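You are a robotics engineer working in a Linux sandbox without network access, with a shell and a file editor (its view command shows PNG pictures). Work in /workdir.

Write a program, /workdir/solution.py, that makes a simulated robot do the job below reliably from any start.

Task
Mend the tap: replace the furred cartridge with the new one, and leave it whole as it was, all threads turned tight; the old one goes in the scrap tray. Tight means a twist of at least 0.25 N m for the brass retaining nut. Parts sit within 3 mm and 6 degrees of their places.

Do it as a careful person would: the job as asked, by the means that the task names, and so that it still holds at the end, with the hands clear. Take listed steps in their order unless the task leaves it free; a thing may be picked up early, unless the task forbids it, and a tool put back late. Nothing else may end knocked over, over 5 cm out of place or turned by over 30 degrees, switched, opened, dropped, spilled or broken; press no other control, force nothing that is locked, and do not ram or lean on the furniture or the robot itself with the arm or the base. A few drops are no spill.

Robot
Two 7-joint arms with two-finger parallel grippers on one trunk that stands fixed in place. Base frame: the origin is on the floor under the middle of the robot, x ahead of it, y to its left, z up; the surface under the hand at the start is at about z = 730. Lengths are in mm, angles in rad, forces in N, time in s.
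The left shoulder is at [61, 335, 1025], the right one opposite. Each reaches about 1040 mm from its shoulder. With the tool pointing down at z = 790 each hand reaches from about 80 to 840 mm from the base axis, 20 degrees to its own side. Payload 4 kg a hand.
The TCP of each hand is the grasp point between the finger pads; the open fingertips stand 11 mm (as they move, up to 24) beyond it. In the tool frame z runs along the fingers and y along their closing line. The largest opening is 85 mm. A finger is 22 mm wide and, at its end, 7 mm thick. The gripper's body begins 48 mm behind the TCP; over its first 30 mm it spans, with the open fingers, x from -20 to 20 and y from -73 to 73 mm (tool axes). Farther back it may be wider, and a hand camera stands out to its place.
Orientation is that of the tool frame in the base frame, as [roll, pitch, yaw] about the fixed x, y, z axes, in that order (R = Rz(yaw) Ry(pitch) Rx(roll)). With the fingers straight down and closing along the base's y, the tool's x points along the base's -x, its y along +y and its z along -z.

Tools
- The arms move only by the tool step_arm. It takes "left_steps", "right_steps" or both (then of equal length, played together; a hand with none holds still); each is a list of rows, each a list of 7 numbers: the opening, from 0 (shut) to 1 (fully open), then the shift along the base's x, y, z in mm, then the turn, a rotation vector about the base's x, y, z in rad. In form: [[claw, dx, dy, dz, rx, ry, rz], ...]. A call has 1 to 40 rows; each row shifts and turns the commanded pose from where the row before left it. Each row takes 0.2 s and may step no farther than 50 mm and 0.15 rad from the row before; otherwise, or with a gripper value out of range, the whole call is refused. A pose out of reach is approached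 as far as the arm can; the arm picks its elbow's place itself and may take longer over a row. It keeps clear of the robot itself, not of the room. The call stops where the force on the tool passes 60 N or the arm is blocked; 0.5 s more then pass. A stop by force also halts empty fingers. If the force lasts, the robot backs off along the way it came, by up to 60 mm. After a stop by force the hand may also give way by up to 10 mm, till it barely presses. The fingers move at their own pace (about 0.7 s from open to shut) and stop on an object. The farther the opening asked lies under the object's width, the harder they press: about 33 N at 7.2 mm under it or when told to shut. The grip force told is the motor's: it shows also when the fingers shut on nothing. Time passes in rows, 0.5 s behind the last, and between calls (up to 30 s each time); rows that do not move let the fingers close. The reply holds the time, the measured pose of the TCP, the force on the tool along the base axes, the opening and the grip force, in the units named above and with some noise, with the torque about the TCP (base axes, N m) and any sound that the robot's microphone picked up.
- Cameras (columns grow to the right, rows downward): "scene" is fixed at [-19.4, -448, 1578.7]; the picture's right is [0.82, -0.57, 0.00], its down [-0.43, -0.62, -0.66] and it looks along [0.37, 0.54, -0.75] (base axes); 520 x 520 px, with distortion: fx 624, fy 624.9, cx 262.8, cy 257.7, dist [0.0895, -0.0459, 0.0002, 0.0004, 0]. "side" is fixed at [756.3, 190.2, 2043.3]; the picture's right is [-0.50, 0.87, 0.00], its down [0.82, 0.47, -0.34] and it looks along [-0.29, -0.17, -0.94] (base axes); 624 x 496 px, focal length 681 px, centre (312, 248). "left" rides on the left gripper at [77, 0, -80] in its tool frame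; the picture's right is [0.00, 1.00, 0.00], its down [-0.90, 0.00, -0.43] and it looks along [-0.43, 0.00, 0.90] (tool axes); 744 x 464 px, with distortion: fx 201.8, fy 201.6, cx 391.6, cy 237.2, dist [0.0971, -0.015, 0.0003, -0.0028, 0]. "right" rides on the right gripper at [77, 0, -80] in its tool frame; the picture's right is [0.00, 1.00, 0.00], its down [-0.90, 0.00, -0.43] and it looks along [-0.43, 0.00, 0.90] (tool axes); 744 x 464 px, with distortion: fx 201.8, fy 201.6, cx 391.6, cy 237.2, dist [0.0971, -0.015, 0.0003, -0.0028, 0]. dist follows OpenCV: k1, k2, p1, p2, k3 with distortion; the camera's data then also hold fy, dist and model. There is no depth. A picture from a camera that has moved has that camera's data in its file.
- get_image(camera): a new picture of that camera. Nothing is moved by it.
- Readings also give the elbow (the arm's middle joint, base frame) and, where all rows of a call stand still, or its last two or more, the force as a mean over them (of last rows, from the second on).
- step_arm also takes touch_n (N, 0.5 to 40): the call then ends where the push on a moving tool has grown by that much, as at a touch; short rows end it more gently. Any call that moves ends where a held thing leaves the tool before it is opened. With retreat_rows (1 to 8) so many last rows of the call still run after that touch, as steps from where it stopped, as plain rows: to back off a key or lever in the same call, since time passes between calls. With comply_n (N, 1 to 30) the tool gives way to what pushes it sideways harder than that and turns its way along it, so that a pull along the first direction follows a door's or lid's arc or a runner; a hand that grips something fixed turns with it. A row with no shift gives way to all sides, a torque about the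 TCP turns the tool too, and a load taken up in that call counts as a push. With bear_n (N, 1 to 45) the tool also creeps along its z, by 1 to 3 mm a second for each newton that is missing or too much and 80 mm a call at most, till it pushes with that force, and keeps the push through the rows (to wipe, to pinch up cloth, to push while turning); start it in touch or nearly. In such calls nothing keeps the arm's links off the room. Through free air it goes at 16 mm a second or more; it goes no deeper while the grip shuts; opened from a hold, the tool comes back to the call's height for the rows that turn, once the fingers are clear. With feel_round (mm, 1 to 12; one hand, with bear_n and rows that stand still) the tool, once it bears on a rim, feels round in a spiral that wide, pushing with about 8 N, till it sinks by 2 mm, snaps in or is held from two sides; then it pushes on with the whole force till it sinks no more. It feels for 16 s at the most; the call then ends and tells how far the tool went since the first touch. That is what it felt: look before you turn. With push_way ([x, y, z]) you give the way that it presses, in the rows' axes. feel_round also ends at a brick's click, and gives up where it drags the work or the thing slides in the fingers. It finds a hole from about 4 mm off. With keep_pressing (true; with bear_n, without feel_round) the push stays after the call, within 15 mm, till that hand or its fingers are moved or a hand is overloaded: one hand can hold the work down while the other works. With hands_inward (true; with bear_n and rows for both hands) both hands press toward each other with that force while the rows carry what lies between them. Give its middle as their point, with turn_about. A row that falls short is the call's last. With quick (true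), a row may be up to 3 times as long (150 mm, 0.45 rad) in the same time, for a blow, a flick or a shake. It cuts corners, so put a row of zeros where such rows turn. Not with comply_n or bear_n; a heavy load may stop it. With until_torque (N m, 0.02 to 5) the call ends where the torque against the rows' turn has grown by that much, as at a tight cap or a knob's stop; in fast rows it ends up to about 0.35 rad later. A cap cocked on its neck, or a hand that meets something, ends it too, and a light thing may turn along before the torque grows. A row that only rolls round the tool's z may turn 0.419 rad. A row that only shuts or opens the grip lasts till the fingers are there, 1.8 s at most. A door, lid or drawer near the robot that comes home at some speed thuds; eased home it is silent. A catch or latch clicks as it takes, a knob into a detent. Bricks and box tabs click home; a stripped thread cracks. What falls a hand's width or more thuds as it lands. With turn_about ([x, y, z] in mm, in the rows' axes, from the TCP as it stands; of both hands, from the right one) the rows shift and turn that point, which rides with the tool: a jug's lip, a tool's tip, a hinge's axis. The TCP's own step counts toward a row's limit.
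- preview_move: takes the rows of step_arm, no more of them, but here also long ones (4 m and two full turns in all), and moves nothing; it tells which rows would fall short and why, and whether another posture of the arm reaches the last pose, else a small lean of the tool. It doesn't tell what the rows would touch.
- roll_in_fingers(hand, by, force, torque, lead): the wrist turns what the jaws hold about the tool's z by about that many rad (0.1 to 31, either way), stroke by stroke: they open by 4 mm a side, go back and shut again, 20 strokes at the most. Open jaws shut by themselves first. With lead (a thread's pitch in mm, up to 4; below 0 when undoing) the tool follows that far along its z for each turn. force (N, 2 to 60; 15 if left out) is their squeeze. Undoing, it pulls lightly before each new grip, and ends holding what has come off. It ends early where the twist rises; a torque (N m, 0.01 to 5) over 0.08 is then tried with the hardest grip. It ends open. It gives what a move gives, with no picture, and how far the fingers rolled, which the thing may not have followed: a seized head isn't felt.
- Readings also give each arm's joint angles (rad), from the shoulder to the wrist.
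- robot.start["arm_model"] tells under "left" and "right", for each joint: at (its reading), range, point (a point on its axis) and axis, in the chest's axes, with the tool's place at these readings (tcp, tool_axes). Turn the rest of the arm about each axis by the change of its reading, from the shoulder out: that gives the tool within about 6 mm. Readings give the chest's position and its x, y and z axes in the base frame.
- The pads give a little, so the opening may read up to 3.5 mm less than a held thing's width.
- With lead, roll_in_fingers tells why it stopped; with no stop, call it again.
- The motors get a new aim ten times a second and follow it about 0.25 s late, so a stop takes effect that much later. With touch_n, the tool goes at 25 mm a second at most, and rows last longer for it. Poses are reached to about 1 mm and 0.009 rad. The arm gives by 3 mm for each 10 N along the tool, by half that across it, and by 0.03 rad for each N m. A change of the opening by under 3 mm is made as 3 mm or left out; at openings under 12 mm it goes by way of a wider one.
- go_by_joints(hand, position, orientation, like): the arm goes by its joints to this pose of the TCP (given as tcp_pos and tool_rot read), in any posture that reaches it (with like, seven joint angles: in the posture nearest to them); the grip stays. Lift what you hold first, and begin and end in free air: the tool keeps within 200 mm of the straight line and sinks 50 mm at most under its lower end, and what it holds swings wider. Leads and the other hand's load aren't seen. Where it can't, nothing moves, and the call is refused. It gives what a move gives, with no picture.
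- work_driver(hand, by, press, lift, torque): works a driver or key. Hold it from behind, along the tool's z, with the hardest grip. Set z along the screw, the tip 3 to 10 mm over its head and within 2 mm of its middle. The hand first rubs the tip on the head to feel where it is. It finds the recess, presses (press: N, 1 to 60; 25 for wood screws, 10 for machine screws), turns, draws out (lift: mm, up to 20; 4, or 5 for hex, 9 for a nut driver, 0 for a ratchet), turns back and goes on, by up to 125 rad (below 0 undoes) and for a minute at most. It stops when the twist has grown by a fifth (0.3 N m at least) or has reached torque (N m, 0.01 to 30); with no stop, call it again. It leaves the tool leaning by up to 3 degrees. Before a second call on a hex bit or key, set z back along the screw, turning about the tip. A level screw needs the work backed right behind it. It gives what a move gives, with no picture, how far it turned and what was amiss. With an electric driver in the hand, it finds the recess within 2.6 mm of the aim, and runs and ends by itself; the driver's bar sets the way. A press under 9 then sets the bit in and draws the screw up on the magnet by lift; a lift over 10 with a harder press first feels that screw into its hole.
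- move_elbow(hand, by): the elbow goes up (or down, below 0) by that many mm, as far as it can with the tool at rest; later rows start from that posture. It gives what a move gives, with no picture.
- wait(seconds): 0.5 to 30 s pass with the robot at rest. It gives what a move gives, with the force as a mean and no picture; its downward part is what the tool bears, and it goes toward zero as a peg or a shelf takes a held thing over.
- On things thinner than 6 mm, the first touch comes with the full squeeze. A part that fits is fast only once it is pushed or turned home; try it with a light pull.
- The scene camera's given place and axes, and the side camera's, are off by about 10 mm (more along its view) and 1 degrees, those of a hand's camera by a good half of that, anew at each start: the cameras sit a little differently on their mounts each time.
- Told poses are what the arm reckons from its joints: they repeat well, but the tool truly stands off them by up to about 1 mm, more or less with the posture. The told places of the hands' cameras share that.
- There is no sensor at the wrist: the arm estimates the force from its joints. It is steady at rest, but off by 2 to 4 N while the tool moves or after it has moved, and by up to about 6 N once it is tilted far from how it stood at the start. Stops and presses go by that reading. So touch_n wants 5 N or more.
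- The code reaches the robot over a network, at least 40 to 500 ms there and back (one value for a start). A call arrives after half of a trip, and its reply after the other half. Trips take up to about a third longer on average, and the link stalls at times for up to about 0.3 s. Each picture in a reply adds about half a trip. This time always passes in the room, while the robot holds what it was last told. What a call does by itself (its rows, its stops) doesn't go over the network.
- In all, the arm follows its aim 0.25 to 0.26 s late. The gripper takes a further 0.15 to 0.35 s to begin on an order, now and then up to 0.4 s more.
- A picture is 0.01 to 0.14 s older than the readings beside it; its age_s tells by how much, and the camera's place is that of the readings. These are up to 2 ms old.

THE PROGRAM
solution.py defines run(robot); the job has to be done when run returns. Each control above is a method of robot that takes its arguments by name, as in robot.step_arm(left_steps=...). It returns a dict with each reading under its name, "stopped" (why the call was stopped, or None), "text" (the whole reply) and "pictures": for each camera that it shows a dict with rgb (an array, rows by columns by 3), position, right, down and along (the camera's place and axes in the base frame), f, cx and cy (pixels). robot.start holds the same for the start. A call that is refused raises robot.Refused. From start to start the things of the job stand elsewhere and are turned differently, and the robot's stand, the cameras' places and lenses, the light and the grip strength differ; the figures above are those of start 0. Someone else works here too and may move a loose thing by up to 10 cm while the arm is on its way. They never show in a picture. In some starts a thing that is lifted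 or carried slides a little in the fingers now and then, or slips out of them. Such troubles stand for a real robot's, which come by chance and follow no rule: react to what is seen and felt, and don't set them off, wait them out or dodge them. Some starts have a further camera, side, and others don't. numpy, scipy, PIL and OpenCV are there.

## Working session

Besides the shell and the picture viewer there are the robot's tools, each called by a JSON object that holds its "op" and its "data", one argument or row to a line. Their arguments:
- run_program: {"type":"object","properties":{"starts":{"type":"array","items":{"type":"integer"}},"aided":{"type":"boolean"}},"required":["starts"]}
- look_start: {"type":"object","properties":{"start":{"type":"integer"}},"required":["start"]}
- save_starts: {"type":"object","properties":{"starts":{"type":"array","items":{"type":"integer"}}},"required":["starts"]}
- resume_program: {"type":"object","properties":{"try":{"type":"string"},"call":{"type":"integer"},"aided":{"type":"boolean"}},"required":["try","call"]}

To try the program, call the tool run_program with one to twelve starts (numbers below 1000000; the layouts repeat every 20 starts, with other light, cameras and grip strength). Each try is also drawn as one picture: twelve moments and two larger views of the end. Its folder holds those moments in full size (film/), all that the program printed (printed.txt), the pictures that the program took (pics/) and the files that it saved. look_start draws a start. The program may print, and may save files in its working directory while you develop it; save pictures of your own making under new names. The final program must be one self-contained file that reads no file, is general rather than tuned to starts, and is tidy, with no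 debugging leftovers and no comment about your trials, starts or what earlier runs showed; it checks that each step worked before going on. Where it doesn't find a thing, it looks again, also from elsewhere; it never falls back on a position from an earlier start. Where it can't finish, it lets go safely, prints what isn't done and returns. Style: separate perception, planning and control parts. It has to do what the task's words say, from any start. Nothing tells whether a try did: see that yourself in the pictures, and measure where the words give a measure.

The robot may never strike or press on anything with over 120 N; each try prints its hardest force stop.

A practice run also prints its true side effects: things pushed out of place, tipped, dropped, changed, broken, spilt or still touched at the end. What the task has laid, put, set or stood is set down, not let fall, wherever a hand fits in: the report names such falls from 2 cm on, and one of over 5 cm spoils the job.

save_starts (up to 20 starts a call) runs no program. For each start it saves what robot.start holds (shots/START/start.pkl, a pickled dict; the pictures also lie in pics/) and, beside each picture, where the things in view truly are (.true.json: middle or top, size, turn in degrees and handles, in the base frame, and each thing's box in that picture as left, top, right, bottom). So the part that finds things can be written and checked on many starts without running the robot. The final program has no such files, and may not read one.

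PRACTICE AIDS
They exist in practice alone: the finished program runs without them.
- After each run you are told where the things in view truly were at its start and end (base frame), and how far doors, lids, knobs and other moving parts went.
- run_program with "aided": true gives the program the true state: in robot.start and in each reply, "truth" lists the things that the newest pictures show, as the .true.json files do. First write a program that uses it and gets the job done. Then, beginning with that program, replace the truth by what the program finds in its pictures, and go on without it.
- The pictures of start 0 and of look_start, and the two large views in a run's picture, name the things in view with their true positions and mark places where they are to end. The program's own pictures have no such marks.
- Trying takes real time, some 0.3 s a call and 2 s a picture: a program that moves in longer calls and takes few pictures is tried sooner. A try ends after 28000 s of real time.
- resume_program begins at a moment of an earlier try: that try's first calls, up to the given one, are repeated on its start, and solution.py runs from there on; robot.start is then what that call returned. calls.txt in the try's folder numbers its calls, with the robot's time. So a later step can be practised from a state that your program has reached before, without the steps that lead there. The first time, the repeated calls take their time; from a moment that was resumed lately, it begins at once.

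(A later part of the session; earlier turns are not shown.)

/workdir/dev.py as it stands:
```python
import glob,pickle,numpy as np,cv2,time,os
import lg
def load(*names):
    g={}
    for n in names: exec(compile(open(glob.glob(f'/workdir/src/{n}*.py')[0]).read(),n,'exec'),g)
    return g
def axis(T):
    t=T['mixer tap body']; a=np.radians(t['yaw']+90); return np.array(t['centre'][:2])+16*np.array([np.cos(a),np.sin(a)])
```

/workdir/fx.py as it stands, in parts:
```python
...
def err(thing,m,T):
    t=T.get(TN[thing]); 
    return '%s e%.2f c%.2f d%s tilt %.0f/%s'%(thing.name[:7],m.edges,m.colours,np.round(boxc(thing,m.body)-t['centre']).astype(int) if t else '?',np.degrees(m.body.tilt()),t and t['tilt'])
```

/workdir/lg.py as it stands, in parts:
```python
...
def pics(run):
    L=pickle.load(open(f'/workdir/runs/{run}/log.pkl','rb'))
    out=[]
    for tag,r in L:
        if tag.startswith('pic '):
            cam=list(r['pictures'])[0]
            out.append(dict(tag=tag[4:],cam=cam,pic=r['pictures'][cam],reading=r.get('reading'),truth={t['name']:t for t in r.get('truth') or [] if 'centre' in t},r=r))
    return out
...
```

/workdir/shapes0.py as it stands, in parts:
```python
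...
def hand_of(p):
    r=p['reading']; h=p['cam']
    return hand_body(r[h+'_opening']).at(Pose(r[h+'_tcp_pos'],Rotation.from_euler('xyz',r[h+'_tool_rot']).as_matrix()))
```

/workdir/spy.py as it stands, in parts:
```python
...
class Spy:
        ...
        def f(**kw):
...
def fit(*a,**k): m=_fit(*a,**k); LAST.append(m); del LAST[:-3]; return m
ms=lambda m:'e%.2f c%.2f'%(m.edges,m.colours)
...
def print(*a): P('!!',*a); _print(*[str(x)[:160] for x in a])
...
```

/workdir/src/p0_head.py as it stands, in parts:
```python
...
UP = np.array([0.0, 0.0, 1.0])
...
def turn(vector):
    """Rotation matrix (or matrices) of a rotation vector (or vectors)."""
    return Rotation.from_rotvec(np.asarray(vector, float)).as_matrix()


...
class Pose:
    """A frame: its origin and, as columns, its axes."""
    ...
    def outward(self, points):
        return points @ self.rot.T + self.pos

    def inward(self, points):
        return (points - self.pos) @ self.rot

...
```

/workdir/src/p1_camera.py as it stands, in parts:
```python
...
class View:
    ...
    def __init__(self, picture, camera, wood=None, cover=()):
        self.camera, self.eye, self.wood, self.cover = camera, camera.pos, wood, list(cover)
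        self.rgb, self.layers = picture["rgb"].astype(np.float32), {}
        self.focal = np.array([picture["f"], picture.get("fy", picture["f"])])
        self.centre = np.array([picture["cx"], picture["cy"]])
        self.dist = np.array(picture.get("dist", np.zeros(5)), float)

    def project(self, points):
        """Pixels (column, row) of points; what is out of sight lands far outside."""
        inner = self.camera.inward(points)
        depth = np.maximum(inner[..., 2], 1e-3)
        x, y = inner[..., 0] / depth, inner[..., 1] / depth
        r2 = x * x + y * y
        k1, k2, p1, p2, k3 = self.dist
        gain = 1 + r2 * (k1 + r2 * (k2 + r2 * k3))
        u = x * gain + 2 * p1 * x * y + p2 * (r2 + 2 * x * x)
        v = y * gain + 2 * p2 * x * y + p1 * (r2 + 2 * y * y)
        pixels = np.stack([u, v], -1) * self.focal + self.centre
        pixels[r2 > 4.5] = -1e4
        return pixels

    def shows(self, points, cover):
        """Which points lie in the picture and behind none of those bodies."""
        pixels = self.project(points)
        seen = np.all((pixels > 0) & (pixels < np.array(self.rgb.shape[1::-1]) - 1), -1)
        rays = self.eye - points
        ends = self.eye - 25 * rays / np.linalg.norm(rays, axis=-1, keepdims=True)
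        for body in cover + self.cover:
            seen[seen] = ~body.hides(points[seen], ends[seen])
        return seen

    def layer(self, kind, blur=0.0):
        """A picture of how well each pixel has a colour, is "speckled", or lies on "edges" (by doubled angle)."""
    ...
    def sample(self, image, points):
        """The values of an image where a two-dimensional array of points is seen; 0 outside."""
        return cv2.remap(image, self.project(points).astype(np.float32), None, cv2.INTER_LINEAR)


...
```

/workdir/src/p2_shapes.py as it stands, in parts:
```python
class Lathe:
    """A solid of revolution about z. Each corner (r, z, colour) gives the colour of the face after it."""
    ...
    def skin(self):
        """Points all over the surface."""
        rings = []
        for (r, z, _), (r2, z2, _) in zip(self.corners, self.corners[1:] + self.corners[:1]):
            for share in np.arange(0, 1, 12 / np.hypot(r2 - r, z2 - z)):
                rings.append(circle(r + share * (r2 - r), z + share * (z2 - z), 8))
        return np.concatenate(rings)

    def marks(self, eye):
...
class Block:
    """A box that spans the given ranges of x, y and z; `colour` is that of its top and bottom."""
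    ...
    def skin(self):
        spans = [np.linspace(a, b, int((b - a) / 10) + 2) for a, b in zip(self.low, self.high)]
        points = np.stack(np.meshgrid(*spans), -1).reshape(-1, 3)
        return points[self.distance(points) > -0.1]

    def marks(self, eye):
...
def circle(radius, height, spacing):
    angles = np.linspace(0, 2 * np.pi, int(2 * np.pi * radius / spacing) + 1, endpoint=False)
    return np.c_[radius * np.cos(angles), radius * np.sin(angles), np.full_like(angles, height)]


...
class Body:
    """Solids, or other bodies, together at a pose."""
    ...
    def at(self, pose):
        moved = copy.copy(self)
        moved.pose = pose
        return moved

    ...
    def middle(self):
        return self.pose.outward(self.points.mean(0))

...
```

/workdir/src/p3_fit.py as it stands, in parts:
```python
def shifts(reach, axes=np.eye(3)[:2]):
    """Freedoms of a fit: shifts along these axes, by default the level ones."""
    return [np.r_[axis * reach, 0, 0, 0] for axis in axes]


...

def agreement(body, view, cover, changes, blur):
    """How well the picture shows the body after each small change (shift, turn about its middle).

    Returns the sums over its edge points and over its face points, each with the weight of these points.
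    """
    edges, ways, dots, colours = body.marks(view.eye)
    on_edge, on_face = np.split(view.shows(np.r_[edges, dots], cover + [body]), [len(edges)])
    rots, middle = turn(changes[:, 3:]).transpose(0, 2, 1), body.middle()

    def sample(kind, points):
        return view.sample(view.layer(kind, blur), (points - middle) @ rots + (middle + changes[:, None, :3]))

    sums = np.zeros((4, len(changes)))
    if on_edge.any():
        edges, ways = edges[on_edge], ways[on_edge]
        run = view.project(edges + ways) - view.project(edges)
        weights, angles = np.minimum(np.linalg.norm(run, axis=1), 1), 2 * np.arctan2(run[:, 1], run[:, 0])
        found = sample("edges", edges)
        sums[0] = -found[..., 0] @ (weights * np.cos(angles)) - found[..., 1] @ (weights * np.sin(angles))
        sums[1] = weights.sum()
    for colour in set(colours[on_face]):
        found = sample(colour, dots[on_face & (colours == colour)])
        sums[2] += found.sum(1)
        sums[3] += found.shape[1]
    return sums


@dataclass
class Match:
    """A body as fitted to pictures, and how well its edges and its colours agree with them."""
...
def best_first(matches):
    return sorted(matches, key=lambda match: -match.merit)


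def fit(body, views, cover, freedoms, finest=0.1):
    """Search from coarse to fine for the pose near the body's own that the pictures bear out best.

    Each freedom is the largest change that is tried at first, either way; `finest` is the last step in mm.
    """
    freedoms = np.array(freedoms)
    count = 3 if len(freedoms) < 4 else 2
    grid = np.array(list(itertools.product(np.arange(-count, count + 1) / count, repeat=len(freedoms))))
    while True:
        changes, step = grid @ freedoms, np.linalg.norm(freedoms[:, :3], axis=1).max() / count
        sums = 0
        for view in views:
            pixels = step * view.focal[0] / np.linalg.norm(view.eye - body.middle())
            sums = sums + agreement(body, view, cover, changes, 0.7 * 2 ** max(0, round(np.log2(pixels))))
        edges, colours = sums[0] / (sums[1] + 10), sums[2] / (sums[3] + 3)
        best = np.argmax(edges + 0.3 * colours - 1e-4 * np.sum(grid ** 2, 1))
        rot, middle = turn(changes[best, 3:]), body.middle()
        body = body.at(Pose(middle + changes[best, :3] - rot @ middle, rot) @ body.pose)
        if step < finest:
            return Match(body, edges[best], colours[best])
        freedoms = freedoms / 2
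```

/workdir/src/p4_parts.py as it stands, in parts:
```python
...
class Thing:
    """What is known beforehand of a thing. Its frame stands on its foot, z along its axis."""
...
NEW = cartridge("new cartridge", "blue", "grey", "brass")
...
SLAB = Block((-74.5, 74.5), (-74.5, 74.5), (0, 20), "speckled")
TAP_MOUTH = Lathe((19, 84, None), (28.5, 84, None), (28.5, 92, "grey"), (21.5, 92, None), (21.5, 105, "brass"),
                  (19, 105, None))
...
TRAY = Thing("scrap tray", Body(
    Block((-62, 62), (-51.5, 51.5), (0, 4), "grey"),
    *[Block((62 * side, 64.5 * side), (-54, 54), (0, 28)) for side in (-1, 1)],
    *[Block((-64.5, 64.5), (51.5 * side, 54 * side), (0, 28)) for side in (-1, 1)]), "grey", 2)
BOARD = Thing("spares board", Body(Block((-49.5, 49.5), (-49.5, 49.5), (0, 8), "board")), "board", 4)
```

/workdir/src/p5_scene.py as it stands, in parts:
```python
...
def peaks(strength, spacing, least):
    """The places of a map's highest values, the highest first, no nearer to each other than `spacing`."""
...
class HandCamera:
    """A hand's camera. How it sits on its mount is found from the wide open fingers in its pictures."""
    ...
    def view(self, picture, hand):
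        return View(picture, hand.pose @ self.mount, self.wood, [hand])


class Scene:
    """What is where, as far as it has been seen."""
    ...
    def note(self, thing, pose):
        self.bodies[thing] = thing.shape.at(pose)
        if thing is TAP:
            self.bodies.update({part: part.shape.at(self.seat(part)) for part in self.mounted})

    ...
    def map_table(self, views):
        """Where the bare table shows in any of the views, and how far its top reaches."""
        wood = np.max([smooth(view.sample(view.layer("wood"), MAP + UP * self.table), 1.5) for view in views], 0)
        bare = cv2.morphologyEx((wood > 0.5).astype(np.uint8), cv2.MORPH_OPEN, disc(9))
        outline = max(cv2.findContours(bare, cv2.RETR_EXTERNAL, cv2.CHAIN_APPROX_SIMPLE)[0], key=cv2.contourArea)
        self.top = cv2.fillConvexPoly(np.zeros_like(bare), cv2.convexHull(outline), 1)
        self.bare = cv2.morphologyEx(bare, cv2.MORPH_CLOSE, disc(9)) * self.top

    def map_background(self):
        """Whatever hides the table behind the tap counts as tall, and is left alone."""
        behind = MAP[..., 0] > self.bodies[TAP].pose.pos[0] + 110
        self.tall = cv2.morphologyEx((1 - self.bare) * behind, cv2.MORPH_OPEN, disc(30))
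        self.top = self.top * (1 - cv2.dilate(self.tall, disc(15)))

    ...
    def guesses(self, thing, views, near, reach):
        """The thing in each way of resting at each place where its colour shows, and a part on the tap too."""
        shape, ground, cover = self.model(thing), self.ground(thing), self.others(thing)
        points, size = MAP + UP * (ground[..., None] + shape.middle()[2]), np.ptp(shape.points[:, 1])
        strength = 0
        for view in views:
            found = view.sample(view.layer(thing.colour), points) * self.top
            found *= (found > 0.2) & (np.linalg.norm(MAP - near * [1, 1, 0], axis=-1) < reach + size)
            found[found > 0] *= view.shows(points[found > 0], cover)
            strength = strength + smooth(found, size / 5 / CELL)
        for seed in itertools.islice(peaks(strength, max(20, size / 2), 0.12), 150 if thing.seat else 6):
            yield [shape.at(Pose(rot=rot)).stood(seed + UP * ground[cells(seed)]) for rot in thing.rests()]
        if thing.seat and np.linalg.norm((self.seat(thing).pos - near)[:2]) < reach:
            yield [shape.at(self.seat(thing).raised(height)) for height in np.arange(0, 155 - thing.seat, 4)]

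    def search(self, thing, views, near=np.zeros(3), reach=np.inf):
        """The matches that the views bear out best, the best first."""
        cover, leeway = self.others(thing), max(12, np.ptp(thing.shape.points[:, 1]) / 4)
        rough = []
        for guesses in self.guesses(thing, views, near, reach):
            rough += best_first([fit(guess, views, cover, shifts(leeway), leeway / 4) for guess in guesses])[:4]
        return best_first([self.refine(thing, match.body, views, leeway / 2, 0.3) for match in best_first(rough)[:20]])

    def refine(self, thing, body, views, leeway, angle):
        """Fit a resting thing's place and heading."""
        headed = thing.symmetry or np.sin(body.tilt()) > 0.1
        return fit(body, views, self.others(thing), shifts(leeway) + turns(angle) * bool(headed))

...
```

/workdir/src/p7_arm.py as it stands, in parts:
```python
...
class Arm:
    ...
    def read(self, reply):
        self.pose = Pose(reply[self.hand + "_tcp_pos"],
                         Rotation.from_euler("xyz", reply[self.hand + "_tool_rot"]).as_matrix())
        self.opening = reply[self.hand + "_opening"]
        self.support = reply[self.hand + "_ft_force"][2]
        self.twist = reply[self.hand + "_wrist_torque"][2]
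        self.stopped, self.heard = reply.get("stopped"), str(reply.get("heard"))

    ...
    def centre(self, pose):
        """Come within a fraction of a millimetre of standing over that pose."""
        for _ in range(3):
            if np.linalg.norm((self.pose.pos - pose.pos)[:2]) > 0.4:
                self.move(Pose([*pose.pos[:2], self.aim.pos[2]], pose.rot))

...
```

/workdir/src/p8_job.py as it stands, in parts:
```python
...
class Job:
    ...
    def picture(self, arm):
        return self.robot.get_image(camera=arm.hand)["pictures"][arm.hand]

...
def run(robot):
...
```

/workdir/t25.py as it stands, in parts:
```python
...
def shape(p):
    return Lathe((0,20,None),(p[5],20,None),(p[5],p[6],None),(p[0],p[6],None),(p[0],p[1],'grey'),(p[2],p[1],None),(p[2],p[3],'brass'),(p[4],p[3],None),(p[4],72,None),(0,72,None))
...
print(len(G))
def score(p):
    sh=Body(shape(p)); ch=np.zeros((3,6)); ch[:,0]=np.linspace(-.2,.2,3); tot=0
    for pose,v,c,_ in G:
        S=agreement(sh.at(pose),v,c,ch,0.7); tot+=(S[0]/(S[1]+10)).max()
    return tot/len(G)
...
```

View /workdir/view/a.png

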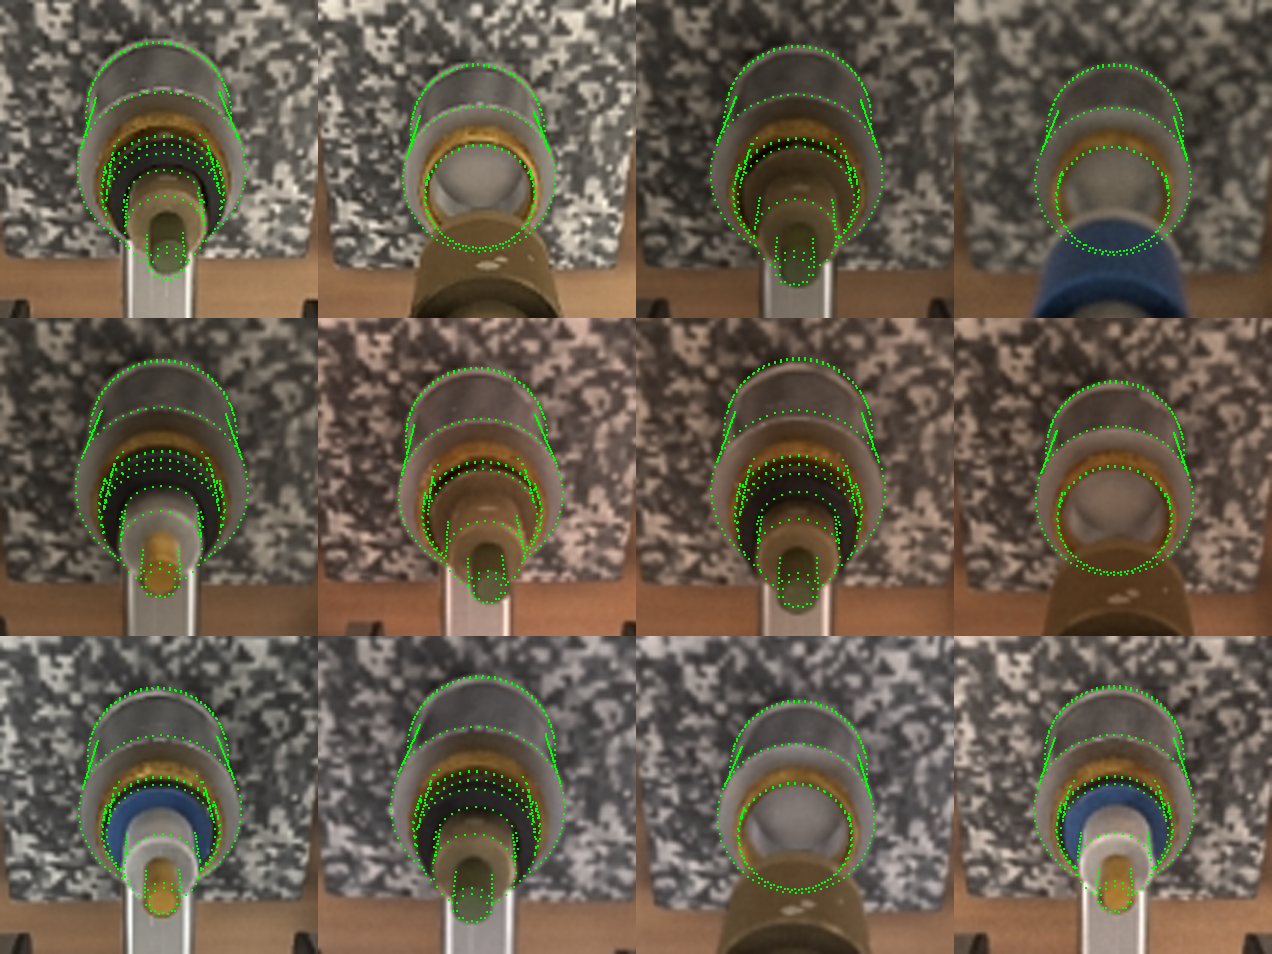

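```bash
cd /workdir; python - <<'E'
s=open('t25.py').read()
s=s[:s.index('def score')]
s+='''
def heat(G,rs,zs,occ):
    H=np.zeros((len(zs),len(rs)))
    for pose,v,c,parts in G:
        L=v.layer('edges',0.7)
        for i,z in enumerate(zs):
            for j,r in enumerate(rs):
                e=circle(r,z,2.5); w=np.cross(UP,e)/r; e=pose.outward(e); w=w@pose.rot.T
                ok=(e[:,0]-pose.pos[0])>-0.3*r
                e,w=e[ok],w[ok]; run=v.project(e+w)-v.project(e); a=2*np.arctan2(run[:,1],run[:,0]); f=v.sample(L,e[None])[0]
                H[i,j]+=-(f[:,0]*np.cos(a)+f[:,1]*np.sin(a)).mean()/len(G)
    return H
from scipy.ndimage import maximum_filter
for name,g in (('bare',[x for x in G if not x[3]]),('cart',[x for x in G if x[3] and len(x[3])==1]),('ring',[x for x in G if x[3] and len(x[3])==2])):
    rs=np.arange(9,33,.25); zs=np.arange(80,122,.75); H=heat(g,rs,zs,None)
    pk=np.argwhere((H==maximum_filter(H,5))&(H>.3)); print(name,[(float(rs[j]),float(zs[i]),round(H[i,j],2)) for i,j in sorted(pk,key=lambda q:-H[q[0],q[1]])[:9]])
'''
open('t26.py','w').write(s)
E
OMP_NUM_THREADS=1 python t26.py | tail -3 | sed 's/np.float64//g'
```

```text
bare [(17.0, 102.5, (0.66)), (28.25, 89.75, (0.54)), (21.5, 92.0, (0.54)), (14.25, 91.25, (0.5)), (13.0, 86.75, (0.48)), (11.75, 82.25, (0.46))]
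cart [(18.75, 105.5, (0.71)), (11.75, 113.0, (0.5)), (24.0, 80.0, (0.47)), (27.75, 93.5, (0.46)), (21.25, 93.5, (0.44)), (13.0, 86.0, (0.39)), (11.75, 82.25, (0.35))]
ring [(19.5, 103.25, (0.72)), (11.5, 119.0, (0.71)), (17.0, 93.5, (0.54)), (15.75, 89.75, (0.51)), (24.25, 80.0, (0.49)), (21.5, 93.5, (0.49)), (27.75, 93.5, (0.47)), (13.0, 80.75, (0.39))]
```

```bash
cd /workdir; python - <<'E'
s=open('t25.py').read()
s=s[:s.index('def score')]
s+='''
for p in ([28,92,21.5,105,18.3,31.5,23],[28,91.5,21.3,105,18.5,31.3,23.2],[28,91,21,105,18.5,31.3,23.2]):
  D={}; print(p)
  for pose,v,c,parts in G:
    b=Body(shape(p),*[x.shape.at(Pose(UP*x.seat)) for x in parts or []]).at(pose)
    m=fit(b,[v],[] if parts else c,shifts(2.5),.05); D.setdefault(str([x.name[:3] for x in parts or []]),[]).append([*(m.body.pose.pos-pose.pos)[:2],m.edges])
  for k,d in D.items(): print('  ',k,len(d),np.round(np.mean(d,0),2),np.round(np.std(d,0),2))
'''
open('t26.py','w').write(s)
E
OMP_NUM_THREADS=1 python t26.py | tail -18
```

```text
[28, 92, 21.5, 105, 18.3, 31.5, 23]
   ['fur', 'pre'] 8 [-0.2  -0.01  0.43] [1.   0.31 0.02]
   ['fur'] 8 [ 0.46 -0.35  0.43] [0.43 0.46 0.02]
   [] 13 [ 0.62 -0.29  0.44] [0.56 0.39 0.02]
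   ['new'] 5 [ 0.32 -0.29  0.46] [0.99 0.22 0.01]
   ['new', 'pre'] 5 [ 0.39 -0.05  0.45] [0.45 0.18 0.01]
[28, 91.5, 21.3, 105, 18.5, 31.3, 23.2]
   ['fur', 'pre'] 8 [-0.13  0.    0.44] [0.96 0.33 0.02]
   ['fur'] 8 [ 0.47 -0.31  0.43] [0.44 0.42 0.02]
   [] 13 [ 0.69 -0.22  0.44] [0.58 0.4  0.02]
   ['new'] 5 [ 0.45 -0.25  0.46] [0.96 0.21 0.01]
   ['new', 'pre'] 5 [ 0.46 -0.02  0.46] [0.46 0.17 0.02]
[28, 91, 21, 105, 18.5, 31.3, 23.2]
   ['fur', 'pre'] 8 [-0.19  0.    0.44] [0.95 0.35 0.02]
   ['fur'] 8 [ 0.44 -0.31  0.44] [0.43 0.38 0.02]
   [] 13 [ 0.59 -0.2   0.44] [0.6  0.41 0.02]
   ['new'] 5 [ 0.36 -0.24  0.46] [0.97 0.25 0.01]
   ['new', 'pre'] 5 [0.34 0.02 0.46] [0.47 0.17 0.02]
```

```bash
cd /workdir; python - <<'E'
s=open('src/p4_parts.py').read()
a=s.index('TAP_MOUTH ='); b=s.index('TRAY =')
s=s[:a]+'''COLUMN = Lathe((0, 20, None), (31.5, 20, None), (31.5, 23, None), (28, 23, None), (28, 92, "grey"), (21.5, 92, None),
               (21.5, 105, "brass"), (18.3, 105, None), (18.3, 72, None), (0, 72, None))
SPOUT = Block((-107, -25), (-13, 13), (68, 82), "grey")
TAP = Thing("tap", Body(SLAB, COLUMN, SPOUT), "speckled", 1)
'''+s[b:]
open('src/p4_parts.py','w').write(s)
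s=open('src/p5_scene.py').read()
s=s.replace('TAP_MOUTH','COLUMN')
open('src/p5_scene.py','w').write(s)
E
cat t16.py; python - <<'E'
import json,glob,collections
c=collections.Counter()
for f in glob.glob('/workdir/shots/*/pics/*scene*.true.json'):
    T=json.load(open(f)); T=T if isinstance(T,list) else T.get('things',T)
    for t in T:
        if isinstance(t,dict) and t.get('name')=='mixer tap body': c[t['foot_top_z'][0]]+=1
print(c)
E
```

```text
from fx import *
import sys
ims=[]
for run in sys.argv[1:]:
    P=views(run); R=[p for p in P if p['tag']=='ready']; V=[p['view'] for p in R]; T=P[-1]['T']; T={**T,**P[8]['T'],**R[-1]['T']}
    S=Scene(); t=time.time(); S.map_table(V); o=[run]
    for th in (TAP,TRAY,BOARD,NEW):
        t=time.time(); ms=S.search(th,V); S.note(th,ms[0].body.pose); 
        alt=[m for m in ms if np.linalg.norm(m.body.middle()-ms[0].body.middle())>15]
        o.append(err(th,ms[0],T)+' alt%.2f %.0fs'%(alt[0].score if alt else 0,time.time()-t))
    print(' | '.join(o),flush=True)
    r=S.relief(S.bodies.values()); ims.append(np.dstack([S.bare*120,S.top*80,np.clip((r-730)*5,0,255)]).astype(np.uint8)[::-1,::-1])
lg.sheet(ims,3)
Counter({730.0: 20})
```

```bash
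cd /workdir; cat >> fx.py <<'E'
def views2(run):
    P=lg.pics(run); C={}; T={}
    for p in P:
        if p['cam'] not in C:
            q=[x for x in P if x['cam']==p['cam']][:2]; C[p['cam']]=HandCamera([x['pic'] for x in q],hand_of(q[0]).pose,730)
        p['view']=C[p['cam']].view(p['pic'],hand_of(p)); T.update(p['truth']); p['T']=dict(T)
    return P
E
cat > t27.py <<'E'
from fx import *
import cProfile,pstats,sys
def go(run):
    P=views2(run); V=[p['view'] for p in P[:4]]; T=P[3]['T']; S=Scene(); S.map_table(V); o=[run]
    for th in (TAP,TRAY,BOARD,NEW):
        t=time.time(); ms=S.search(th,V); S.note(th,ms[0].body.pose); 
        if th is TAP: S.map_background()
        alt=[m for m in ms if np.linalg.norm(m.body.middle()-ms[0].body.middle())>15]
        o.append(err(th,ms[0],T)+' alt%.2f %.0fs'%(alt[0].merit if alt else 0,time.time()-t))
    print('\n  '.join(o))
cProfile.run('go(sys.argv[1])','/tmp/pr'); pstats.Stats('/tmp/pr').sort_stats('cumtime').print_stats(18)
E
OMP_NUM_THREADS=1 python t27.py 021_start29 | cut -c1-150 | grep -v '^$'
```

```text
021_start29
  tap e0.33 c0.76 d[-1 -1  0] tilt 0/0 alt0.09 43s
  scrap t e0.53 c0.98 d[0 2 0] tilt 0/0 alt0.00 11s
  spares  e0.85 c0.96 d[-1 -1  0] tilt 0/0 alt0.21 5s
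  new car e0.44 c0.69 d[-1  0  0] tilt 0/0 alt0.24 64s
Mon Dec 28 03:01:16 2026    /tmp/pr
         51413840 function calls (51397815 primitive calls) in 126.830 seconds
   Ordered by: cumulative time
   List reduced from 327 to 18 due to restriction <18>
   ncalls  tottime  percall  cumtime  percall filename:lineno(function)
        1    0.000    0.000  126.830  126.830 {built-in method builtins.exec}
        1    0.002    0.002  126.830  126.830 <string>:1(<module>)
        1    0.001    0.001  126.827  126.827 /workdir/t27.py:3(go)
     1919    0.423    0.000  125.355    0.065 p3:54(fit)
    16840    2.816    0.000  123.963    0.007 p3:11(agreement)
        4    0.010    0.003  122.405   30.601 p5:124(search)
    16858    3.131    0.000   56.944    0.003 p1:38(shows)
180336/172384    0.524    0.000   51.969    0.000 p2:148(hides)
       78    0.001    0.000   41.231    0.529 p5:132(refine)
    52772    7.614    0.000   34.794    0.001 p3:20(sample)
   131852    7.370    0.000   33.560    0.000 p2:22(hides)
24792/16840    0.300    0.000   26.975    0.002 p2:161(marks)
    52794    0.155    0.000   26.811    0.001 p1:72(sample)
    99356   18.703    0.000   25.916    0.000 p1:24(project)
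   426812    5.998    0.000   23.983    0.000 p2:70(crossing)
    22120    3.998    0.000   22.631    0.001 p2:38(marks)
  1471903   19.706    0.000   19.706    0.000 {method 'reduce' of 'numpy.ufunc' objects}
   294960    0.358    0.000   14.728    0.000 p2:76(hides)
```

```bash
cd /workdir; python - <<'E'
s=open('src/p3_fit.py').read()
a=s.index('def agreement'); b=s.index('@dataclass')
s=s[:a]+'''class Sighting:
    """The points on a body's edges and faces that a view should show, in the body's own frame."""

    def __init__(self, body, view, cover):
        edges, ways, dots, colours = body.marks(view.eye)
        on_edge, on_face = np.split(view.shows(np.r_[edges, dots], cover + [body]), [len(edges)])
        self.view, self.edges, self.ways = view, body.pose.inward(edges[on_edge]), ways[on_edge] @ body.pose.rot
        self.faces = {colour: body.pose.inward(dots[on_face & (colours == colour)]) for colour in set(colours[on_face])}

    def agreement(self, body, changes, step):
        """How well the picture shows the body after each small change (shift, turn about its middle).

        Returns the sums over the edge points and over the face points, each with the weight of these points.
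        """
        view, middle, sums = self.view, body.middle(), np.zeros((4, len(changes)))
        blur = 0.7 * 2 ** max(0, round(np.log2(step * view.focal[0] / np.linalg.norm(view.eye - middle))))
        rots, centres = turn(changes[:, 3:]).transpose(0, 2, 1), middle + changes[:, None, :3]

        def sample(kind, points):
            return view.sample(view.layer(kind, blur), (body.pose.outward(points) - middle) @ rots + centres)

        if len(self.edges):
            run = view.project(body.pose.outward(self.edges + self.ways)) - view.project(body.pose.outward(self.edges))
            weights, angles = np.minimum(np.linalg.norm(run, axis=1), 1), 2 * np.arctan2(run[:, 1], run[:, 0])
            found = sample("edges", self.edges)
            sums[0] = -found[..., 0] @ (weights * np.cos(angles)) - found[..., 1] @ (weights * np.sin(angles))
            sums[1] = weights.sum()
        for colour, dots in self.faces.items():
            sums[2] += sample(colour, dots).sum(1)
            sums[3] += len(dots)
        return sums


'''+s[b:]
a=s.index('    while True:')
s=s[:a]+'''    sighted_at = np.inf
    while True:
        if np.abs(body.skin() - sighted_at).max() > 2:
            sighted_at, sightings = body.skin(), [Sighting(body, view, cover) for view in views]
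        changes, step = grid @ freedoms, np.linalg.norm(freedoms[:, :3], axis=1).max() / count
        sums = sum(sighting.agreement(body, changes, step) for sighting in sightings)
        edges, colours = sums[0] / (sums[1] + 10), sums[2] / (sums[3] + 3)
        best = np.argmax(edges + 0.3 * colours - 1e-4 * np.sum(grid ** 2, 1))
        rot, middle = turn(changes[best, 3:]), body.middle()
        body = body.at(Pose(middle + changes[best, :3] - rot @ middle, rot) @ body.pose)
        if step < finest:
            return Match(body, edges[best], colours[best])
        freedoms = freedoms / 2
'''
open('src/p3_fit.py','w').write(s)
s=open('src/p1_camera.py').read()
a=s.index('        inner = self.camera.inward(points)'); b=s.index('    def shows')
s=s[:a]+'''        x, y, depth = np.moveaxis(self.camera.inward(points).astype(np.float32), -1, 0)
        x, y = x / np.maximum(depth, 1), y / np.maximum(depth, 1)
        r2 = x * x + y * y
        k1, k2, p1, p2, k3 = self.dist
        gain = 1 + r2 * (k1 + r2 * (k2 + r2 * k3)) + 2 * (p1 * y + p2 * x)
        pixels = np.stack([(x * gain + p2 * r2) * self.focal[0] + self.centre[0],
                           (y * gain + p1 * r2) * self.focal[1] + self.centre[1]], -1)
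        pixels[(r2 > 4.5) | (depth < 1)] = -1e4
        return pixels

'''+s[b:]
s=s.replace('''np.array([picture["f"], picture.get("fy", picture["f"])])''','''np.float32([picture["f"], picture.get("fy", picture["f"])])''')
s=s.replace('''np.array([picture["cx"], picture["cy"]])''','''np.float32([picture["cx"], picture["cy"]])''')
s=s.replace('''np.array(picture.get("dist", np.zeros(5)), float)''','''np.float32(picture.get("dist", np.zeros(5)))''')
s=s.replace('''self.project(points).astype(np.float32), None''','''self.project(points), None''')
open('src/p1_camera.py','w').write(s)
s=open('src/p5_scene.py').read()
s=s.replace('''        for seed in itertools.islice(peaks(strength, max(20, size / 2), 0.12), 150 if thing.seat else 6):
''','''        most = 6 if not thing.seat else 150 if thing.colour == "grey" else 25
        for seed in itertools.islice(peaks(strength, max(20, size / 2), 0.12), most):
''')
s=s.replace('''        return best_first([self.refine(thing, match.body, views, leeway / 2, 0.3) for match in best_first(rough)[:20]])
''','''        rough = best_first(rough)[:20 if thing.seat else 8]
        return best_first([self.refine(thing, match.body, views, leeway / 2, 0.3) for match in rough])
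''')
open('src/p5_scene.py','w').write(s)
E
OMP_NUM_THREADS=1 python t27.py 021_start29 | cut -c1-150 | grep -v '^$' | head -22; OMP_NUM_THREADS=1 python t27.py 021_start20 | head -5
```

```text
021_start29
  tap e0.33 c0.76 d[-1 -1  0] tilt 0/0 alt0.00 19s
  scrap t e0.53 c0.98 d[0 2 0] tilt 0/0 alt0.00 4s
  spares  e0.85 c0.96 d[-1 -1  0] tilt 0/0 alt0.20 2s
  new car e0.45 c0.69 d[-1  0  0] tilt 0/0 alt0.22 15s
Mon Dec 28 03:02:23 2026    /tmp/pr
         16204162 function calls (16194969 primitive calls) in 43.448 seconds
   Ordered by: cumulative time
   List reduced from 330 to 18 due to restriction <18>
   ncalls  tottime  percall  cumtime  percall filename:lineno(function)
        1    0.000    0.000   43.448   43.448 {built-in method builtins.exec}
        1    0.003    0.003   43.448   43.448 <string>:1(<module>)
        1    0.000    0.000   43.445   43.445 /workdir/t27.py:3(go)
      520    0.103    0.000   42.197    0.081 p3:60(fit)
        4    0.007    0.002   40.524   10.131 p5:125(search)
     4214    0.296    0.000   29.412    0.007 p3:14(__init__)
     4232    0.935    0.000   20.555    0.005 p1:36(shows)
43958/39422    0.158    0.000   18.985    0.000 p2:148(hides)
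    32380    2.871    0.000   12.955    0.000 p2:22(hides)
     1252    0.014    0.000   12.488    0.010 {built-in method builtins.sum}
     6220    0.023    0.000   12.474    0.002 p3:73(<genexpr>)
     4968    0.628    0.000   12.451    0.003 p3:20(agreement)
021_start20
  tap e0.33 c0.66 d[ 0 -1  0] tilt 0/0 alt0.00 23s
  scrap t e0.52 c0.99 d[2 0 0] tilt 0/0 alt0.00 5s
  spares  e0.81 c0.95 d[ 0 -1  0] tilt 0/0 alt0.00 2s
  new car e0.47 c0.76 d[ 1 -2  0] tilt 90/90 alt0.23 18s
```

```bash
cd /workdir; grep -E 'unscrew|screw' runs/021_start29/out.txt | cut -c1-170 | sed 's#bring/##; s#take/##; s#mount/##' | awk '{print}' | (head -22; echo ...; tail -62)
```

```text
  #115 t221 unscrew/regrip r [530.3, -120.2, 851.3] F [0.5, -0.2, -1.3] Tz 0.11 op 70.4   
  #116 t223 unscrew/regrip r [531.0, -119.6, 851.4] F [0.7, -0.7, 0.2] Tz 0.15 op 70.4   
  #117 t224 unscrew/regrip r [529.5, -120.0, 851.5] F [0.6, -0.6, 0.1] Tz 0.05 op 70.4   
  #118 t224 unscrew/regrip r [530.0, -119.7, 851.6] F [0.4, 0.0, 0.1] Tz 0.02 op 70.4   
  #119 t226 unscrew/regrip r [531.2, -119.9, 851.9] F [3.5, -1.6, 3.5] Tz 0.06 op 49.6   
  #120 t230 unscrew r [531.5, -120.3, 852.9] F [2.1, -2.3, -0.3] Tz 0.0 op 49.6   
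  #121 t231 unscrew r [531.5, -120.3, 852.9] F [3.3, -1.8, -7.0] Tz 0.0 op 49.6   
  #122 t232 unscrew r [531.5, -120.3, 852.9] F [2.9, -2.1, 0.4] Tz -0.03 op 49.6   
  #123 t234 unscrew/regrip r [530.1, -119.5, 852.1] F [1.0, -0.7, -0.4] Tz -0.01 op 70.0   
  #124 t237 unscrew/regrip r [530.6, -119.6, 852.5] F [0.7, -0.9, -0.5] Tz 0.12 op 70.0   
  #125 t238 unscrew/regrip r [529.6, -119.8, 852.2] F [1.4, -0.5, -0.4] Tz 0.1 op 70.0   
  #126 t239 unscrew/regrip r [529.6, -119.8, 852.2] F [1.5, -0.6, -0.5] Tz 0.09 op 70.0   
  #127 t240 unscrew/regrip r [530.5, -119.5, 852.2] F [0.3, -1.0, -0.7] Tz 0.12 op 70.0   
  #128 t242 unscrew/regrip r [531.2, -119.8, 852.2] F [5.1, -0.9, -0.3] Tz 0.1 op 50.0   
  #129 t246 unscrew r [531.4, -120.2, 853.1] F [3.0, -2.3, -1.5] Tz -0.04 op 50.0   
  #130 t247 unscrew r [531.4, -120.2, 853.1] F [4.9, -0.5, -9.5] Tz -0.02 op 50.0   
  #131 t247 unscrew r [531.4, -120.2, 853.2] F [3.5, -2.3, 0.5] Tz -0.02 op 50.0   
  #132 t249 unscrew/regrip r [531.3, -120.1, 853.1] F [-0.4, -1.1, -0.6] Tz -0.07 op 70.4   
  #133 t253 unscrew/regrip r [529.8, -119.5, 853.6] F [0.7, -0.9, -0.9] Tz 0.04 op 70.4   
  #134 t254 unscrew/regrip r [530.0, -119.8, 853.6] F [1.0, -0.8, -1.0] Tz 0.02 op 70.4   
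  #135 t256 unscrew/regrip r [531.0, -119.9, 854.1] F [4.1, -0.8, 2.0] Tz 0.13 op 50.0   
  #136 t260 unscrew r [531.1, -120.0, 854.5] F [5.0, -3.2, -2.7] Tz 0.11 op 49.6   
...
 [-0.2, 0.5, -0.6] Tz 0.03 op 70.0   
  #373 t612 screw/regrip l [530.4, -121.6, 854.6] F [2.3, -1.3, 0.9] Tz 0.06 op 50.0   
  #374 t613 screw l [530.4, -121.6, 854.6] F [2.4, -1.3, 0.8] Tz 0.04 op 50.0   
  #375 t617 screw l [531.2, -120.0, 853.2] F [2.0, 1.3, 0.1] Tz 0.0 op 50.0   
  #376 t618 screw l [531.2, -120.0, 853.2] F [2.0, 1.5, 0.5] Tz 0.02 op 50.0   
  #377 t619 screw/regrip l [529.3, -120.5, 853.4] F [-0.6, 0.3, -1.2] Tz 0.1 op 70.4   
  #378 t623 screw/regrip l [528.6, -121.2, 853.1] F [-0.5, 0.7, -1.0] Tz -0.1 op 70.4   
  #379 t625 screw/regrip l [530.4, -121.3, 853.7] F [3.3, -2.2, -0.2] Tz -0.08 op 49.2   
  #380 t626 screw l [530.4, -121.3, 853.7] F [2.8, -1.9, 1.2] Tz -0.07 op 49.2   
  #381 t632 screw l [530.8, -120.2, 852.7] F [1.8, 1.4, 1.2] Tz -0.02 op 49.2   
  #382 t633 screw l [530.7, -120.2, 852.7] F [3.9, -0.2, 0.2] Tz 0.05 op 49.2   
  #383 t635 screw/regrip l [530.7, -120.2, 852.7] F [0.7, 0.3, -0.5] Tz 0.0 op 70.8   
  #384 t639 screw/regrip l [528.7, -120.7, 851.5] F [-0.9, -0.1, -0.7] Tz 0.06 op 70.8   
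  #385 t640 screw/regrip l [528.7, -120.8, 851.5] F [-1.2, -0.5, -1.1] Tz 0.07 op 70.8   
  #386 t642 screw/regrip l [530.3, -121.3, 852.3] F [2.4, 0.2, -0.2] Tz 0.0 op 50.0   
  #387 t643 screw l [530.3, -121.3, 852.3] F [2.0, 0.3, 2.5] Tz 0.01 op 50.0   
  #388 t647 screw l [530.4, -120.2, 851.1] F [0.6, 2.5, 0.4] Tz 0.01 op 49.2   
  #389 t648 screw l [530.4, -120.3, 851.1] F [1.0, 2.7, 0.3] Tz -0.06 op 49.2   
  #390 t649 screw/regrip l [529.5, -121.1, 850.6] F [-0.4, 1.5, -1.4] Tz -0.08 op 70.8   
  #391 t653 screw/regrip l [529.2, -121.9, 851.0] F [-0.5, 0.4, -1.1] Tz 0.11 op 70.8   
  #392 t654 screw/regrip l [528.9, -120.9, 851.0] F [0.3, -0.3, -0.8] Tz 0.09 op 70.8   
  #393 t656 screw/regrip l [530.1, -121.3, 851.5] F [1.6, -2.4, -0.5] Tz 0.1 op 50.4   
  #394 t657 screw l [530.1, -121.3, 851.5] F [2.2, -2.6, 0.8] Tz 0.08 op 50.4   
  #395 t660 screw l [530.5, -120.4, 849.3] F [2.5, 0.3, 0.1] Tz -0.16 op 49.6 : the torque grew by the amount asked; the  
  #396 t661 screw/regrip l [529.8, -119.5, 849.5] F [-0.4, -0.6, -1.5] Tz 0.06 op 70.0   
  #397 t662 screw/regrip l [530.5, -119.3, 850.5] F [-0.4, 1.5, -1.5] Tz 0.06 op 70.0   
  #398 t663 screw/regrip l [528.3, -121.0, 849.9] F [0.8, 1.2, -1.8] Tz 0.06 op 70.0   
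  #399 t664 screw/regrip l [528.4, -120.8, 849.7] F [0.7, 1.3, -1.9] Tz 0.06 op 70.0   
  #400 t665 screw/regrip l [528.5, -120.8, 850.0] F [-0.6, 0.3, -1.5] Tz 0.06 op 70.0   
  #401 t667 screw/regrip l [529.8, -119.9, 849.9] F [1.6, 1.5, -2.7] Tz 0.16 op 49.6   
  #402 t668 screw l [529.8, -119.9, 849.9] F [0.9, 2.3, -2.4] Tz 0.7 op 49.6   
  #403 t669 screw l [528.8, -121.1, 849.7] F [-0.5, -1.1, -0.5] Tz 0.09 op 70.0   
```

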